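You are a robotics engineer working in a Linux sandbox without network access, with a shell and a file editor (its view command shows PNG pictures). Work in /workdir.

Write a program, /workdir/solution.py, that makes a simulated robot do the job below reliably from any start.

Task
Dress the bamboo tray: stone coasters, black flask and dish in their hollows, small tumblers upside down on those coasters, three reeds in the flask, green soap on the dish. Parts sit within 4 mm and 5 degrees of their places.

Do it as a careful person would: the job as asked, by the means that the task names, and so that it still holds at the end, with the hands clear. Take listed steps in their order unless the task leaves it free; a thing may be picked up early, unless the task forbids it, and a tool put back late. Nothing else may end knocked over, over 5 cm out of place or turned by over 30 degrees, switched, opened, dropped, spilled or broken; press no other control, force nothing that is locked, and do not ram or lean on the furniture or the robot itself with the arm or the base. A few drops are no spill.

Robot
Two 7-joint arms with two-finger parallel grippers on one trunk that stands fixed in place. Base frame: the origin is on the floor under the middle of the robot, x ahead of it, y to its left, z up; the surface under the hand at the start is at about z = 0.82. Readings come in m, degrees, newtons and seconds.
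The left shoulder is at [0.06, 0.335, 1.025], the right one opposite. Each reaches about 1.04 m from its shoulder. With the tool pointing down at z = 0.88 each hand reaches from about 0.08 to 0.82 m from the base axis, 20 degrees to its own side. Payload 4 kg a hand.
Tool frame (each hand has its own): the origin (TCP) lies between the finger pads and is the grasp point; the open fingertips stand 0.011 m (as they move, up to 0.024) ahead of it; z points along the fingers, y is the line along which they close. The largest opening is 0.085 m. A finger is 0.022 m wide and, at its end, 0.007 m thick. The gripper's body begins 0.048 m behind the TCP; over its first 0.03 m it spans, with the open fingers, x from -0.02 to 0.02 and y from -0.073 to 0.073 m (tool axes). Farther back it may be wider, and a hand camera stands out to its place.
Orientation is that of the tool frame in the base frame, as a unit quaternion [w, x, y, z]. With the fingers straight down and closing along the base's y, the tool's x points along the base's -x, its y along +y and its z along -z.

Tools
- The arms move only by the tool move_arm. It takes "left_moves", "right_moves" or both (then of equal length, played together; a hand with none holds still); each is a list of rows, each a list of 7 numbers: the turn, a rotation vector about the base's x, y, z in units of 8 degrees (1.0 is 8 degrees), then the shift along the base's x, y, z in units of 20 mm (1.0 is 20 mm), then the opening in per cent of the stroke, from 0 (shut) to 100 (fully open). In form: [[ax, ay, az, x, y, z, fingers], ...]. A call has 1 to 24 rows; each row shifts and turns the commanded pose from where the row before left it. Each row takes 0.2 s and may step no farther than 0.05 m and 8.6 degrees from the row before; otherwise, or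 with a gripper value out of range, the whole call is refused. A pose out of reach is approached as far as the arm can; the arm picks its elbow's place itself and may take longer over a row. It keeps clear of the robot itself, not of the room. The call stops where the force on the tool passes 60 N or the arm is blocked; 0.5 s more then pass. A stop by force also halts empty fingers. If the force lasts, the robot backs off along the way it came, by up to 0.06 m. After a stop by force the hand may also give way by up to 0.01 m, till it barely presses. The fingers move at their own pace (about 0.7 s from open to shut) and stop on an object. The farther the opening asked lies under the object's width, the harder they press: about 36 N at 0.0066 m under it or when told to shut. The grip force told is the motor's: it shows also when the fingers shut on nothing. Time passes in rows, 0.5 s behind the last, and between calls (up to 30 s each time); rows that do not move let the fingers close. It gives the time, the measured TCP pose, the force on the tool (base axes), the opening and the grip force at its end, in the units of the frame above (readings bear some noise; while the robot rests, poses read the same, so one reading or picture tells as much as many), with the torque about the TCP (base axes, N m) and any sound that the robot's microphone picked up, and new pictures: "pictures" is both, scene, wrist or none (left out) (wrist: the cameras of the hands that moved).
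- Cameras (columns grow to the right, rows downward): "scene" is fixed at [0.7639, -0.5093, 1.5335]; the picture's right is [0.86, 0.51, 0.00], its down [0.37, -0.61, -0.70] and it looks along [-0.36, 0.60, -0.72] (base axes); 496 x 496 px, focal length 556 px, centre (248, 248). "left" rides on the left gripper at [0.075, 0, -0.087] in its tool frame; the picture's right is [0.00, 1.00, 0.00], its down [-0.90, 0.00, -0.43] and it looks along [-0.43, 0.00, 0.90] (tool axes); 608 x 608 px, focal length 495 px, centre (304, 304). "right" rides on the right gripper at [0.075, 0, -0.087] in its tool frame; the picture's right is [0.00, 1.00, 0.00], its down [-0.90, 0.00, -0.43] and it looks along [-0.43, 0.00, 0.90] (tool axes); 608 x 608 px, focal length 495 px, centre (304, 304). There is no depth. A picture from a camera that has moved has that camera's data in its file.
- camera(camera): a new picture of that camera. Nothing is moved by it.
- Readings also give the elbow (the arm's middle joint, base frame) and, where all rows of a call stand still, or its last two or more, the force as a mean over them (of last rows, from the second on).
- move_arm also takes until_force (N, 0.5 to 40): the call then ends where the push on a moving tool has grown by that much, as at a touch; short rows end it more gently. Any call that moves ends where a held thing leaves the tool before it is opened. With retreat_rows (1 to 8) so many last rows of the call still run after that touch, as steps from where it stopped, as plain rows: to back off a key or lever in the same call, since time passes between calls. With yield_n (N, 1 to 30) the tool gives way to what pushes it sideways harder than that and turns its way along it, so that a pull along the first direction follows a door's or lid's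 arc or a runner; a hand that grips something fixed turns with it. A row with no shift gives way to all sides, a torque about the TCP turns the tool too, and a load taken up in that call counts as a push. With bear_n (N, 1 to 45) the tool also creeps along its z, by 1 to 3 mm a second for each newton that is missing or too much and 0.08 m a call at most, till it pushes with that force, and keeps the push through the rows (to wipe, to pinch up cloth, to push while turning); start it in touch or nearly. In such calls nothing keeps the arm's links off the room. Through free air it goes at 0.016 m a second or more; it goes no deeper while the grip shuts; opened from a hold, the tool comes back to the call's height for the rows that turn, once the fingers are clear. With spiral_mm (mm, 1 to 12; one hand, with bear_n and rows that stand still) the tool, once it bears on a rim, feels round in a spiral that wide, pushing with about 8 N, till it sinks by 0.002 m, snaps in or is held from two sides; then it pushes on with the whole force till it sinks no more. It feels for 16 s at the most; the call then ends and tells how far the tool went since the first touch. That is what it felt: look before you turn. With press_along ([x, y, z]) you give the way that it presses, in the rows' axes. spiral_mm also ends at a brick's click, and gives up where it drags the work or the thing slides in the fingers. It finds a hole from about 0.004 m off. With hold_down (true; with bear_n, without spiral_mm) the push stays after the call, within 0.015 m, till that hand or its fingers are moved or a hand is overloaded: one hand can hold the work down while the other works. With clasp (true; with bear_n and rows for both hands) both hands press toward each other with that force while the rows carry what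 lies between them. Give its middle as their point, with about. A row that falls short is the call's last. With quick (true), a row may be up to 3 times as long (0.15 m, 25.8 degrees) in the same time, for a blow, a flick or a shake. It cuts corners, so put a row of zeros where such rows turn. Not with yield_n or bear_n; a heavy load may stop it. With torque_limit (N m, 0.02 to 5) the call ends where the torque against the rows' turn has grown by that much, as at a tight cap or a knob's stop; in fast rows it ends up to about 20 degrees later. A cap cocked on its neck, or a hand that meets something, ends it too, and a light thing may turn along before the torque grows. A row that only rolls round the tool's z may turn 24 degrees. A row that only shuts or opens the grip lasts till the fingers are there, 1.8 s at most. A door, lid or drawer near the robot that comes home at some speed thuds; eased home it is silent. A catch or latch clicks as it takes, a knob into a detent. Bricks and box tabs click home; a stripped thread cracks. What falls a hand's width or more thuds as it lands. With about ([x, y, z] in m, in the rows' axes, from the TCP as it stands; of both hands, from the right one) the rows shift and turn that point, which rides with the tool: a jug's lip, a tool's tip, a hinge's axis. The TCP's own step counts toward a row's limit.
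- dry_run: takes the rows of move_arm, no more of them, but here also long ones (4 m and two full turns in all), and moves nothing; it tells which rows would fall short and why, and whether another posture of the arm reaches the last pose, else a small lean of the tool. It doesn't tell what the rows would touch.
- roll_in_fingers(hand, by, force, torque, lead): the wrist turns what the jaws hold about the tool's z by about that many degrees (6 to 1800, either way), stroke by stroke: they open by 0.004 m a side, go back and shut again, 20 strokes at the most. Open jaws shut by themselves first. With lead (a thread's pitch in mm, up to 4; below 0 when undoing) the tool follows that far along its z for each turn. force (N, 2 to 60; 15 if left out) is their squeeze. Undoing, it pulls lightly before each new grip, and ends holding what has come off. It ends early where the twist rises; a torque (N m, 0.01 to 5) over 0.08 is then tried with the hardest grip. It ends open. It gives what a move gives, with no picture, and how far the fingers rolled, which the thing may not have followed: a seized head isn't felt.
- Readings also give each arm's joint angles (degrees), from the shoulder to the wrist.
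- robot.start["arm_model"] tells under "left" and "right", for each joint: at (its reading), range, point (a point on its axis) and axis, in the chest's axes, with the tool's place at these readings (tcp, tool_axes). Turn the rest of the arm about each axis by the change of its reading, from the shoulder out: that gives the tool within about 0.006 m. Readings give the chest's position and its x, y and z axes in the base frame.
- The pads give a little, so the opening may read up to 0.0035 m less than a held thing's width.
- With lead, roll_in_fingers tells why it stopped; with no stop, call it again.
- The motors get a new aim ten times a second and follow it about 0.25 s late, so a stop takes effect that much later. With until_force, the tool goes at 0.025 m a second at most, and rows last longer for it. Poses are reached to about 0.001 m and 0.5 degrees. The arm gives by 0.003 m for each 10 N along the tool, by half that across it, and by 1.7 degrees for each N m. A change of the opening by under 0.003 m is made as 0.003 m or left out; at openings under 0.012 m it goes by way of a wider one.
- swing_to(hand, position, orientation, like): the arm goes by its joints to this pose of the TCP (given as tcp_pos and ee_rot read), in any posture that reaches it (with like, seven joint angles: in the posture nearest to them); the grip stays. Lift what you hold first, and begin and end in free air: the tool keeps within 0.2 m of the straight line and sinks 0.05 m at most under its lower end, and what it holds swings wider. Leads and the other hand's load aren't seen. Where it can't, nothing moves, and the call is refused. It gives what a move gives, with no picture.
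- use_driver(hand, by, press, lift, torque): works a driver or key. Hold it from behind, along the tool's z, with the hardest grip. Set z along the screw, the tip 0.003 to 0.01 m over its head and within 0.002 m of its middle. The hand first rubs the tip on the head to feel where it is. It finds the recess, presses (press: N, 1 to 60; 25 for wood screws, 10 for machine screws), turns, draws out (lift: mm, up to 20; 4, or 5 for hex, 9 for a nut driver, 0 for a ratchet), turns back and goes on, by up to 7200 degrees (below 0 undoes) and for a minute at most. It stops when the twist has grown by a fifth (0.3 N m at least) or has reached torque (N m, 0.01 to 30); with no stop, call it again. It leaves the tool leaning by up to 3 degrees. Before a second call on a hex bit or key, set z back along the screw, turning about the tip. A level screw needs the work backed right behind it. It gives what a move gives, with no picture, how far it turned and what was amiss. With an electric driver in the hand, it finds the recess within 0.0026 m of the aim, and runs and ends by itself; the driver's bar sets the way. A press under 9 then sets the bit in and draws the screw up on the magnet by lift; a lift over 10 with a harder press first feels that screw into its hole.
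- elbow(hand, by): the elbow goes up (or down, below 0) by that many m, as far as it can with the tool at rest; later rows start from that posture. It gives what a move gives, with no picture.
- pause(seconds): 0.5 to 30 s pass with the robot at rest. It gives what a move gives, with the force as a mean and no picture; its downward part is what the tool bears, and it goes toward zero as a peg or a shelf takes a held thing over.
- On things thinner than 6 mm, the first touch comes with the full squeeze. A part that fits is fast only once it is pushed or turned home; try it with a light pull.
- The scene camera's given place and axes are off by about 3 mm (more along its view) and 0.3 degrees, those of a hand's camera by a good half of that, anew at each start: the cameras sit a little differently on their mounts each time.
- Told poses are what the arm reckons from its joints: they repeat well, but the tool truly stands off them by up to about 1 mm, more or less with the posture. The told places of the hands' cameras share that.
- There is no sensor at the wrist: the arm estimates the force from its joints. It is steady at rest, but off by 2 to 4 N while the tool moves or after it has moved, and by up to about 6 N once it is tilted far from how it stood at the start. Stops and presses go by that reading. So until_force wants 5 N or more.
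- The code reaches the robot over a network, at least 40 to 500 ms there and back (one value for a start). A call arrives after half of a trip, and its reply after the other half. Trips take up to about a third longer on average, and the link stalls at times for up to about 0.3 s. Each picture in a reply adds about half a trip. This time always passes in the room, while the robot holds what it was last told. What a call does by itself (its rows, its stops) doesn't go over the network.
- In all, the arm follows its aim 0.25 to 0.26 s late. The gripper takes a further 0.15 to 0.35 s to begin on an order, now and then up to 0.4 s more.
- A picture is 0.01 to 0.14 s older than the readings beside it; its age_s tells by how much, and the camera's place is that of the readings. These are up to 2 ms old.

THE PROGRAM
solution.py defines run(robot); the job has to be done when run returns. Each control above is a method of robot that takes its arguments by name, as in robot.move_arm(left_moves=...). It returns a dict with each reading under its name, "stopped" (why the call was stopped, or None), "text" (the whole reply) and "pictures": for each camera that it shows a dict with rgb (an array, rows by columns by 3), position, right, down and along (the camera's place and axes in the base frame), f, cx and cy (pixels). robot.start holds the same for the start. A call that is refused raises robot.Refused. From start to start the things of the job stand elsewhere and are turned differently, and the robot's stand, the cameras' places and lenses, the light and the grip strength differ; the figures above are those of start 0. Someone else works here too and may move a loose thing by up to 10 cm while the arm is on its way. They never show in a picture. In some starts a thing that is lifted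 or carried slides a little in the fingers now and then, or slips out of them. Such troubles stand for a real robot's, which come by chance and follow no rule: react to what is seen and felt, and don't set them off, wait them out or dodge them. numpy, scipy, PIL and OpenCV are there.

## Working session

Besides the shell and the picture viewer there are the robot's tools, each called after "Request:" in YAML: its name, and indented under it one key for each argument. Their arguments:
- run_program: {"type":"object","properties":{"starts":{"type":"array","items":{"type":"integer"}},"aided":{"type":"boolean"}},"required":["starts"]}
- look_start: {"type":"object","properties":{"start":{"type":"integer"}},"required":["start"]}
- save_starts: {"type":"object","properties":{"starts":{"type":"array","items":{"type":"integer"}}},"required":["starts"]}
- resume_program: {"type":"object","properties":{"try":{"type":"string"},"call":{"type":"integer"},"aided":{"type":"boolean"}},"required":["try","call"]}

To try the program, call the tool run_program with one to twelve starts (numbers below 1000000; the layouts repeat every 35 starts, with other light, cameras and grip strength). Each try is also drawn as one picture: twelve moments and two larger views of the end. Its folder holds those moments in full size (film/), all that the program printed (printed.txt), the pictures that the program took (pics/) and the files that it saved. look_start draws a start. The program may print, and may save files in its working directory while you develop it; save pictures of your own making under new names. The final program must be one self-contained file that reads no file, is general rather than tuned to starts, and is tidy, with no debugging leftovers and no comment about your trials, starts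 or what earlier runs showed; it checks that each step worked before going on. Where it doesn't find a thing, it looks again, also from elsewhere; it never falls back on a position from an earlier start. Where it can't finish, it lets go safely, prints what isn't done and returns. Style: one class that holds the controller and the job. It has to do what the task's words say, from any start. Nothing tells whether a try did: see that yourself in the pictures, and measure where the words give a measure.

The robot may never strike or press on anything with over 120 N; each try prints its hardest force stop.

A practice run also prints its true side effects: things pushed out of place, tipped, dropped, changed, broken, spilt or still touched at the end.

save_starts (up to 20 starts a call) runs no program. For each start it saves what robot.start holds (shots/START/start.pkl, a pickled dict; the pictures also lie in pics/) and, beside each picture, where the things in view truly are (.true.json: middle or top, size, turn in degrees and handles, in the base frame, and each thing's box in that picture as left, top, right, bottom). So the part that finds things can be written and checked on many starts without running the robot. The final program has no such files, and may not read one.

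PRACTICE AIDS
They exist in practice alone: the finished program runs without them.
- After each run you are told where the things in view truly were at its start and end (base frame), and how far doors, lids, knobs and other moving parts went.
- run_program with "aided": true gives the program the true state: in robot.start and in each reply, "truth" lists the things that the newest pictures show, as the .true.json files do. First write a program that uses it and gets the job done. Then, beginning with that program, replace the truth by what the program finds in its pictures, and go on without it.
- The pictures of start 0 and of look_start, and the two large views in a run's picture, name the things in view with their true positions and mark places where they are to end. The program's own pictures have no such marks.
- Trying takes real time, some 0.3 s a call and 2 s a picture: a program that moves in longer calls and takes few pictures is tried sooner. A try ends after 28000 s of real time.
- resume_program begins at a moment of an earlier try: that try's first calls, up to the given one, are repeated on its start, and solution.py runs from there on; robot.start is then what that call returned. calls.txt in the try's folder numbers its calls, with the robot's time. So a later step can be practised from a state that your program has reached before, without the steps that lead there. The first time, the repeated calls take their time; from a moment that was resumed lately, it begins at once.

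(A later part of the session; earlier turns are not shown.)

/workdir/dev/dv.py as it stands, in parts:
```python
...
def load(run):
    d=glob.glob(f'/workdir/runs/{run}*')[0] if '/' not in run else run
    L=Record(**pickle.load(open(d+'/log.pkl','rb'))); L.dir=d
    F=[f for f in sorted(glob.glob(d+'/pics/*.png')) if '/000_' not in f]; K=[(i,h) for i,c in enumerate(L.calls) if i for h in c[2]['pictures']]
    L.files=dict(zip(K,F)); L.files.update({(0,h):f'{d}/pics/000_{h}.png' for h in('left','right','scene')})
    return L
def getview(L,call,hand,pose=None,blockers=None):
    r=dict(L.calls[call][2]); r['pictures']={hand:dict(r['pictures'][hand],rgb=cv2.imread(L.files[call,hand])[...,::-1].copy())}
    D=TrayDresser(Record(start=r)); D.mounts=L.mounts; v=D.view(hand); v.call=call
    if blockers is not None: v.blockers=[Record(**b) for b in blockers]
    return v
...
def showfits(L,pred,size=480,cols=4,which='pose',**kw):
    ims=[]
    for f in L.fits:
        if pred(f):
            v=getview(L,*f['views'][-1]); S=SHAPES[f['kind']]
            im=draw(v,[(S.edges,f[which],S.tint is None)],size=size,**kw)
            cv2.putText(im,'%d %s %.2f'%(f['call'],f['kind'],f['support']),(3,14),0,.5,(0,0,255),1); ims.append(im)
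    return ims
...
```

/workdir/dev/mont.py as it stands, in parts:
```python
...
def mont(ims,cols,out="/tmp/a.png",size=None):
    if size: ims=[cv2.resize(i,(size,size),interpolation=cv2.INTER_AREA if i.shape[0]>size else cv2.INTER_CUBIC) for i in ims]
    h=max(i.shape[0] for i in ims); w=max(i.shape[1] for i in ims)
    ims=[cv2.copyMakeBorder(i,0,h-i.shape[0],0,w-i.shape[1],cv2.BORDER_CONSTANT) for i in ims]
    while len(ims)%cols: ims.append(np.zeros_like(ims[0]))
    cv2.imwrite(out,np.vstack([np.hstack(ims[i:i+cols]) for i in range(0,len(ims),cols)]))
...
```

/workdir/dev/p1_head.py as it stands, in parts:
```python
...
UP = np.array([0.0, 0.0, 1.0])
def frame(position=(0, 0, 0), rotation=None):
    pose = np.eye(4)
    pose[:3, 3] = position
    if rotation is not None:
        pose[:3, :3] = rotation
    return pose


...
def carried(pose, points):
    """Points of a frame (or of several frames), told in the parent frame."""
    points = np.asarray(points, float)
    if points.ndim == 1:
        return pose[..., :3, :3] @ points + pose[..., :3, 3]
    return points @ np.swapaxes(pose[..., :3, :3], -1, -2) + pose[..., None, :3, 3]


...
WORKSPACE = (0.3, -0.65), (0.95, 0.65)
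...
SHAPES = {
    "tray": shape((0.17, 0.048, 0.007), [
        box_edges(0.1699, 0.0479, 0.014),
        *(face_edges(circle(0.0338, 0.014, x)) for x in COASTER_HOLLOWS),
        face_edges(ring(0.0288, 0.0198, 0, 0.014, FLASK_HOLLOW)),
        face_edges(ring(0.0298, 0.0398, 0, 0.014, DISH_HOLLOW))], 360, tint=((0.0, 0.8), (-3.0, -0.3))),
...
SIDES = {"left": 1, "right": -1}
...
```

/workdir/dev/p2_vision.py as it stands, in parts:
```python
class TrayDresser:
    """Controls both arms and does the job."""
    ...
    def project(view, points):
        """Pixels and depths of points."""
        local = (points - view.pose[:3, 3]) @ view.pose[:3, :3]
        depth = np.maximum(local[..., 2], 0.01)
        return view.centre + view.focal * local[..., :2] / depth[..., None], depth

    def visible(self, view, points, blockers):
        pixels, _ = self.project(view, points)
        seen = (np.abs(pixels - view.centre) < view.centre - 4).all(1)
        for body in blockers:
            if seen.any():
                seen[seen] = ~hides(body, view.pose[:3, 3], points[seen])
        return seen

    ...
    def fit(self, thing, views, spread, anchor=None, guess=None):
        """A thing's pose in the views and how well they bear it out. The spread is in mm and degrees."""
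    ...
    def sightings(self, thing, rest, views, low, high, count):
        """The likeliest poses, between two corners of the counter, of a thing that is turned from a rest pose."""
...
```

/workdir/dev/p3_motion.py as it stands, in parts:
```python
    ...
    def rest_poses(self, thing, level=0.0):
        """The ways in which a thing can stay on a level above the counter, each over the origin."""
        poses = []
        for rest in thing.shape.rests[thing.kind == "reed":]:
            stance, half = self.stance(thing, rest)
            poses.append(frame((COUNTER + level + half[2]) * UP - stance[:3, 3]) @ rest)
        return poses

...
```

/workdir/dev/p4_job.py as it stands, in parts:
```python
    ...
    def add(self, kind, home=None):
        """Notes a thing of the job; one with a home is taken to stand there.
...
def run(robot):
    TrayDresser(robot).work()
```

View /tmp/a.png

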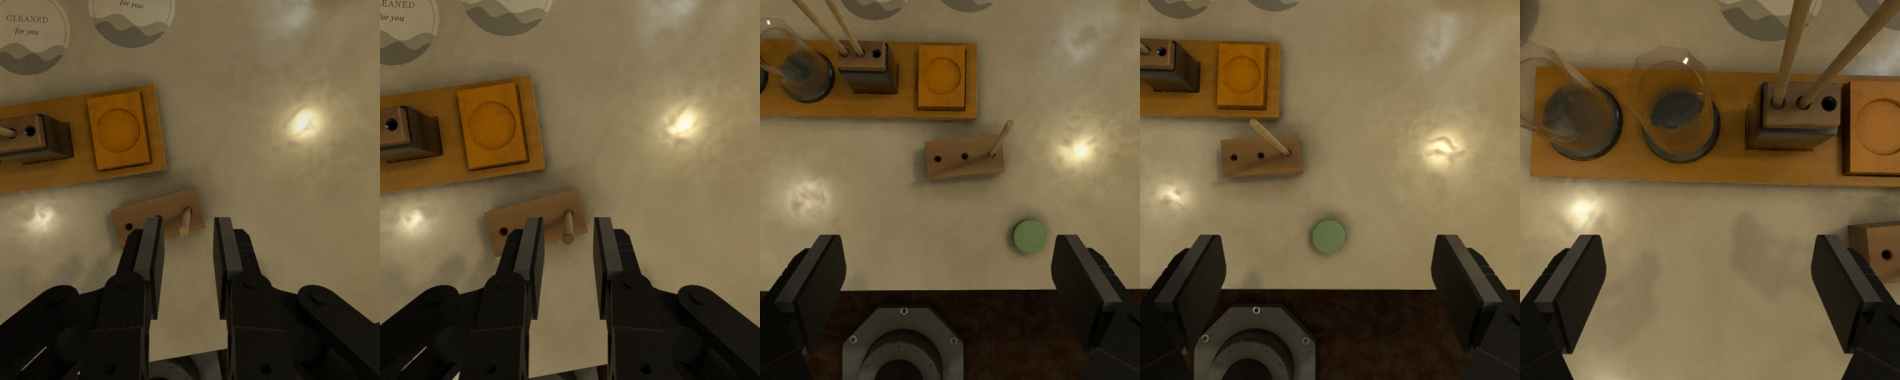

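```bash
cd /workdir; sed -n '146,160p;177,186p' runs/011_start2/dev.log | cut -c1-130; echo; sed -n '1,9p;22,33p;94,108p' runs/011_start4/dev.log | cut -c1-130; sed -n '62,68p' runs/011_start0/dev.log | cut -c1-130
```

```text
206 473.0    fit stand 0.82 [ 0.1 -0.  -0.3] [-0.  -0.   0.2] tilt 0.0 E[ 0.7 -0.2 -0.3] T0
206 473.0    fit reed 0.77 [ 0.   0.4 -0.1] [ 0.3  0.2 -0. ] tilt 2.2 E[ 0.7 -0.  -0.1] T2
208 477.2    feel True [ 0.1 -0.8 -0.5] F [-2.2, -1.2, 2.3]
209 479.3    fingers right -6.0 -> 0.0061 26.1 [-2.2, -1.1, 2.4]
210 481.6 put right 
212 485.1    fit reed* 0.66 [-0.2 -0.1 -0.2] [-0. -0. -0.] tilt 6.5 E[-0.3  0.8 -0.1] T7
212 485.1    fit flask 0.65 [-0.  -0.4  0. ] [ 0.  -0.   0.3] tilt 0.0 E[ 0.7 -0.7  0. ] T0
214 488.3    fit reed* 0.61 [ 0.9  0.1 -1.1] [0.  0.1 0. ] tilt 6.4 E[1.  0.2 0.9] T7
214 488.3    fit flask 0.75 [0.1 0.1 0. ] [ 0.   0.  -0.3] tilt 0.0 E[ 0.9 -0.5  0. ] T0
216 490.9    fit reed* 0.64 [-0.5 -0.1  0. ] [ 0.3 -2.2  0.2] tilt 6.0 E[-3.1 -1.   1.2] T7
216 490.9    fit flask 0.72 [0.  0.2 0. ] [0.  0.  0.2] tilt 0.0 E[ 1.  -0.6  0. ] T0
221 498.6    feel False [-0.4 -6.2 62.5] F [-2.2, 0.1, 0.7]
222 499.9 !! put ended holding
222 499.9 put right 
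224 503.1    fit reed* 0.67 [ 0.1 -0.   0.1] [-0.1  0.3 -0.1] tilt 6.5 E[-1.7  0.2  0.9] T7
243 533.4 put right 
245 536.2    fit reed* 0.62 [ 0.1 -0.1  0.1] [0.3 0.7 0.2] tilt 7.2 E[0.6 0.2 0.6] T8
245 536.2    fit flask 0.64 [-0.2 -1.3  0. ] [ 0. -0. -0.] tilt 0.0 E[ 0.8 -0.7  0. ] T0
247 539.4    fit reed* 0.62 [ 0.4  0.  -0.3] [0.2 1.  0.1] tilt 7.3 E[2.  1.8 1. ] T7
247 539.4    fit flask 0.71 [0.1 0.6 0. ] [ 0.   0.  -0.3] tilt 0.0 E[1.1 0.  0. ] T0
249 542.0    fit reed* 0.62 [ 0.4  0.  -0.5] [-0.1  0.1 -0. ] tilt 6.3 E[1.7 1.1 1.5] T6
249 542.0    fit flask 0.67 [0.  0.1 0. ] [0.  0.  0.3] tilt 0.0 E[ 0.9 -0.1  0. ] T0
252 554.9    feel False [-0.   1.9  8.2] F [-2.1, -0.1, -0.6]
253 556.8    fingers right 14.0 -> 0.014 0.0 [-2.2, 0.0, -1.3]
255 559.6    fit flask 0.71 [-0.2 -0.3  0. ] [ 0.   0.  -0.6] tilt 0.0 E[ 0.9 -0.4  0. ] T0

 20  48.2 search tray True [672.1  51.5 820. ] tilt 0 E[ 0.1  1.5 -0. ] T0
 20  48.2 search stand True [538.8 -61.6 820. ] tilt 0 
 20  48.2 search coaster True [562.1 206.3 820. ] tilt 0 E[0.1 1.3 0.5] T0
 20  48.2 search coaster True [453.5 117.8 820. ] tilt 0 E[0.5 0.8 0.5] T0
 20  48.2 search flask True [553.1  60.9 820. ] tilt 0 E[0.1 0.9 0. ] T0
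 20  48.2 search dish True [ 676.8 -208.6  820. ] tilt 0 E[1.8 3.4 0.5] T0
 20  48.2 search soap True [463.5 253.9 820. ] tilt 0 E[0.5 0.9 0.5] T0
 20  48.2 search tumbler True [480.3 342.2 820. ] tilt 0 E[0.3 1.2 0. ] T0
 20  48.2 search tumbler True [313.9  87.3 820. ] tilt 0 E[-166.1 -253.7    0. ] T0
 38 102.9    misfit coaster 0.12
 38 102.9 plan coaster right cost 0.2 w 64 at [453.5 117.8 820. ] az 15 lean 18
 38 102.9 pick right coaster
 42 116.4    fit coaster 0.95 [-1.2  1.  -0. ] [ 0.   0.  -0.2] tilt 0.0 E[-0.7  1.8  0.5] T0
 44 119.0    fit coaster 0.84 [ 0.1 -0.4 -0.1] [ 0.  -0.  -0.2] tilt 0.0 E[-0.6  1.4  0.4] T0
 46 121.8    feel True [-0.   0.3  0.6] F [-1.5, 0.0, 0.7]
 47 121.8 !! SLIP [[0.4509, 0.1204, 0.8544]]
 47 124.2    fingers right 52.0 -> 0.052 0.1 [-0.4, -0.6, 0.1]
 48 126.4    fingers right 80.0 -> 0.08 0.0 [-0.1, -0.5, 0.3]
 49 128.6 !! pick -> False
 49 128.6 !! inspect coaster
 51 131.2    fit coaster 0.96 [ 1.3 -2.2  0.3] [ 0.  -0.  -0.1] tilt 0.0 E[-1.4  2.2  0.8] T0
143 310.9 pick right tumbler
147 325.2    fit tumbler 0.15 [ 0.9 -1.3  0.1] [0. 0. 0.] tilt 0.0 E[-358.2  -89.   -21.9] T180
147 325.2 !! confirm failed tumbler views 1 tint True
148 326.4 !! pick -> False
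148 326.4 !! inspect tumbler
150 330.9    fit tumbler 0.10 [ 5.  -3.9  0.1] [ 0.   0.  -0.2] tilt 0.0 E[-354.1  -91.6  -21.9] T180
150 330.9 !! confirm failed tumbler views 1 tint True
150 330.9 !! find tumbler
154 336.7 !! search tumbler False [313.9  87.3 820. ] tilt 0 E[-359.1  -87.7  -22. ] T180
172 374.0 !! search tumbler True [654.3 -79.8 820. ] tilt 0 E[ -18.7 -254.8  -22. ] T180
172 374.0 !! inspect tumbler
174 381.6    fit tumbler 0.35 [-0.3  5.6 -0.1] [-0.  -0.  -0.2] tilt 0.0 E[ -18.9 -249.2  -22.1] T180
174 381.6 plan tumbler right cost 0.2 w 56 at [654.1 -74.2 820. ] az 60 lean 18
174 381.6 pick right tumbler
176 386.8    fit tumbler 0.24 [4.7 4.  0.1] [-0.   0.  -0.1] tilt 0.0 E[ -14.2 -245.2  -21.9] T180
 94 210.5 plan tumbler left cost 0.5 w 56 at [558.9 299.  820. ] az 30 lean 18
 94 210.5 pick left tumbler
 98 223.9    fit tumbler 0.54 [-1.  -0.3  0.2] [-0.   0.  -0.1] tilt 0.0 E[-0.1  0.7  0.2] T0
100 226.2    fit tumbler 0.55 [ 0.2 -0.3  0.2] [-0.   0.   0.1] tilt 0.0 E[0.1 0.4 0.2] T0
102 229.8    feel True [-0.  -0.1 -0.4] F [-0.7, 0.9, -0.2]
103 232.1    fingers left 43.6 -> 0.0545 35.3 [0.8, 0.5, 0.4]
104 232.1 !! SLIP [[0.5554, 0.2967, 0.9836]]
```

```bash
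cd /workdir/dev; cat > x.py <<'E'
from dv import *
L=load('011_start2')
ims=showfits(L,lambda f:f['call'] in(214,216,218,226) and f['kind']=='reed' and not f['guess'],size=380,pad=60)
L=load('011_start4')
K=[k for k in sorted(L.files) if k[0]<=20 and k[1]=='left'][1:]
ims2=[cv2.imread(L.files[k]) for k in K[:1]+K[-1:]]+[cv2.imread(L.files[k]) for k in sorted(L.files) if k[0] in (174,)]
L=load('011_start0')
ims2+=[cv2.imread(L.files[k]) for k in sorted(L.files) if k[0]==106]
mont(ims[:4]+[cv2.resize(i,(440,440),interpolation=cv2.INTER_AREA) for i in ims2],4)
print(len(ims),len(ims2))
E
python x.py | cut -c1-250
```

```text
3 4
```

View /tmp/a.png

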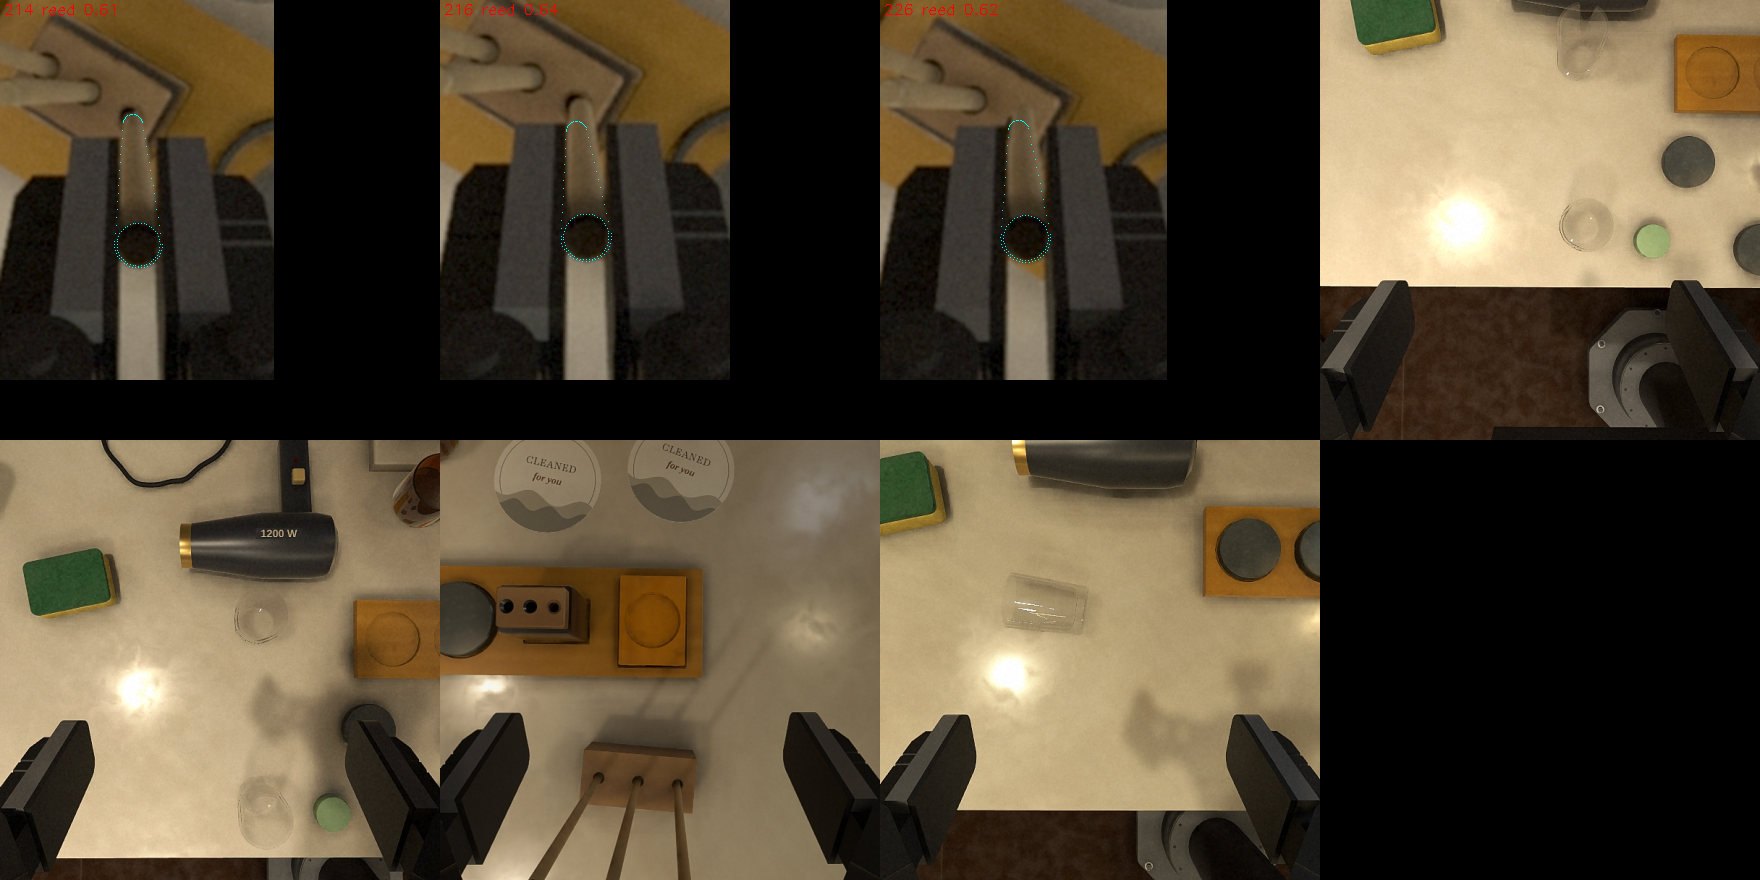

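```bash
cd /workdir/dev; cat >> dv.py <<'E'
def colours(L):
    out={}
    for h in SIDES:
        px=np.vstack([cv2.imread(L.files[k])[:350:8,::8,::-1].reshape(-1,3) for k in L.files if k[1]==h and k[0]<=20]).astype(float)
        out[h]=np.median(px[px[:,1]>np.median(px[:,1])],0)
    return out
def surveyviews(L):
    V=[getview(L,*k) for k in sorted(L.files) if k[0]<=20 and k[1]!='scene']
    D=TrayDresser(Record(start=L.calls[0][2])); D.mounts=L.mounts; D.counter_colours=colours(L); return D,V
E
cat > x.py <<'E'
from dv import *
import collections
for run in('011_start0','011_start1','011_start2','011_start4'):
    L=load(run); C=colours(L); D=TrayDresser(Record(start=L.calls[0][2])); R=collections.defaultdict(list); seen=set()
    for f in L.fits:
        if f['guess'] or f['held'] or f['support']<.4 or f['call']>330 or (f['call'],f['kind']) in seen: continue
        seen.add((f['call'],f['kind']))
        v=getview(L,*f['views'][-1]); S=SHAPES[f['kind']]
        P=carried(f['pose'],(D.scatter[:60,:3]*.3+UP)*S.half); P=P[D.visible(v,P,v.blockers)]
        if not len(P): continue
        u=D.project(v,P)[0].round().astype(int); r,g,b=np.median(np.log((v.image[u[:,1],u[:,0]]+4)/(C[v.hand]+4)),0)
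        R[f['kind']].append((r-g,b-g,g,f['call']))
    print(run,C)
    for k,a in R.items():
        a=np.array(a); print('  ',k,len(a),a.min(0)[:3],np.median(a,0)[:3],a.max(0)[:3], a[a[:,3]==237] if k=='reed' and run[-1]=='1' else '')
L=load('011_start4'); D,V=surveyviews(L); t=D.add('tumbler'); rest=D.rest_poses(t)[0]
for i,g in enumerate(D.sightings(t,rest,V,*WORKSPACE,40)):
    p,s=D.fit(t,V,(2,2,0,0,0,2),None,g)
    if s>.2: print(i,g[:2,3]*1000,'%.2f'%s)
print(D.fit(t,V,(2,2,0,0,0,2),None,frame((.692,.345,.82)))[1],[round(D.fit(t,[v],(2,2,0,0,0,2),None,frame((.692,.345,.82)))[1],2) for v in V],[round(v.grain,2) for v in V])
E
python x.py | cut -c1-250
```

```text
011_start0 {'left': array([170., 150., 110.]), 'right': array([155., 132.,  97.])}
   coaster 6 [-0.09  0.05 -1.3 ] [-0.07  0.07 -0.97] [-0.07  0.1  -0.8 ] 
   tray 13 [-0.03 -1.11 -1.11] [ 0.28 -0.78 -0.73] [ 0.34 -0.35 -0.45] 
   flask 3 [ 0.22 -0.28 -0.71] [ 0.24 -0.27 -0.71] [ 0.24 -0.24 -0.65] 
   dish 3 [ 0.38 -1.43 -0.53] [ 0.4  -1.28 -0.46] [ 0.41 -1.16 -0.35] 
   tumbler 2 [ 0.01 -0.03 -0.31] [ 0.01 -0.03 -0.26] [ 0.02 -0.02 -0.21] 
011_start1 {'left': array([136., 116.,  83.]), 'right': array([137., 121.,  86.])}
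   coaster 9 [-0.1   0.02 -1.42] [-0.08  0.05 -1.09] [-0.02  0.07 -0.88] 
   tray 33 [ 0.01 -0.88 -1.65] [ 0.25 -0.63 -0.8 ] [ 0.34 -0.12 -0.63] 
   flask 14 [ 0.16 -0.3  -0.86] [ 0.22 -0.26 -0.8 ] [ 0.24 -0.23 -0.68] 
   dish 9 [-0.24 -2.06 -1.35] [ 0.35 -1.42 -0.5 ] [ 0.41 -0.16 -0.19] 
   tumbler 9 [-0.07 -0.12 -1.14] [-0.   0.  -0.9] [ 0.08  0.04 -0.07] 
   stand 6 [ 0.16 -0.3  -0.7 ] [ 0.2  -0.24 -0.65] [ 0.22 -0.2  -0.59] 
   reed 12 [ 0.07 -0.79 -0.74] [ 0.13 -0.25 -0.46] [ 0.3  -0.14 -0.37] [[  0.3   -0.79  -0.45 237.  ]]
   soap 6 [-0.26 -0.16 -0.85] [-0.23 -0.15 -0.21] [-0.22 -0.15 -0.16] 
011_start2 {'left': array([159., 139., 106.]), 'right': array([136., 120.,  93.])}
   coaster 6 [-0.13  0.02 -1.18] [-0.07  0.04 -1.01] [-0.04  0.07 -0.69] 
   tray 43 [-0.06 -1.13 -1.38] [ 0.23 -0.48 -0.82] [ 0.32 -0.28 -0.43] 
   flask 23 [ 0.19 -0.34 -1.23] [ 0.21 -0.29 -0.83] [ 0.26 -0.22 -0.69] 
   dish 6 [-0.21 -2.   -1.49] [ 0.4  -1.61 -0.54] [ 0.42 -0.16 -0.26] 
   tumbler 7 [-0.08 -0.   -1.04] [-0.01  0.02 -0.31] [ 0.01  0.04 -0.23] 
   stand 6 [ 0.16 -0.28 -0.91] [ 0.18 -0.24 -0.81] [ 0.2  -0.22 -0.62] 
   reed 10 [ 0.1  -0.34 -0.89] [ 0.12 -0.24 -0.61] [ 0.17 -0.18 -0.48] 
   soap 4 [-0.24 -0.2  -0.69] [-0.23 -0.17 -0.41] [-0.21 -0.15 -0.21] 
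011_start4 {'left': array([195., 173., 133.]), 'right': array([132., 115.,  86.])}
   coaster 9 [-0.09  0.06 -1.22] [-0.08  0.07 -0.88] [-0.04  0.11 -0.74] 
   tray 27 [-0.03 -0.94 -1.19] [ 0.24 -0.63 -0.84] [ 0.32 -0.31 -0.53] 
   flask 15 [ 0.19 -0.32 -1.07] [ 0.22 -0.28 -0.86] [ 0.26 -0.23 -0.6 ] 
   dish 3 [ 0.41 -2.06 -0.65] [ 0.42 -1.92 -0.6 ] [ 0.42 -1.71 -0.5 ] 
   tumbler 3 [ 0.    0.01 -0.82] [0.   0.01 0.15] [0.12 0.04 0.18] 
   stand 6 [ 0.21 -0.3  -0.81] [ 0.22 -0.27 -0.71] [ 0.23 -0.26 -0.62] 
   reed 9 [ 0.1  -0.35 -0.78] [ 0.14 -0.21 -0.58] [ 0.18 -0.16 -0.49] 
   soap 5 [-0.23 -0.15 -0.07] [-0.21 -0.14  0.04] [-0.21 -0.13  0.13] 
0 [479.2 343.7] 0.54
1 [314.2 -85.3] 0.25
2 [315.7  87.2] 0.25
4 [ 788.2 -118.3] 0.22
6 [546.7  70.7] 0.23
8 [552.7  55.7] 0.27
11 [ 809.2 -371.8] 0.24
12 [813.7 132.2] 0.22
13 [ 860.2 -370.3] 0.21
14 [693.7 346.7] 0.47
15 [455.2 118.7] 0.21
18 [539.2 -83.8] 0.26
24 [656.2 -80.8] 0.21
27 [ 810.7 -515.8] 0.21
29 [ 812.2 -607.3] 0.22
0.46695243519430185 [np.float32(0.5), 0.0, np.float32(0.52), np.float32(0.49), np.float32(0.43), np.float32(0.51), 0.0, 0.0, 0.0, 0.0] [np.float32(1.26), np.float32(0.59), np.float32(1.27), np.float32(1.31), np.float32(1.35), np.float32(1.31), np.flo
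```

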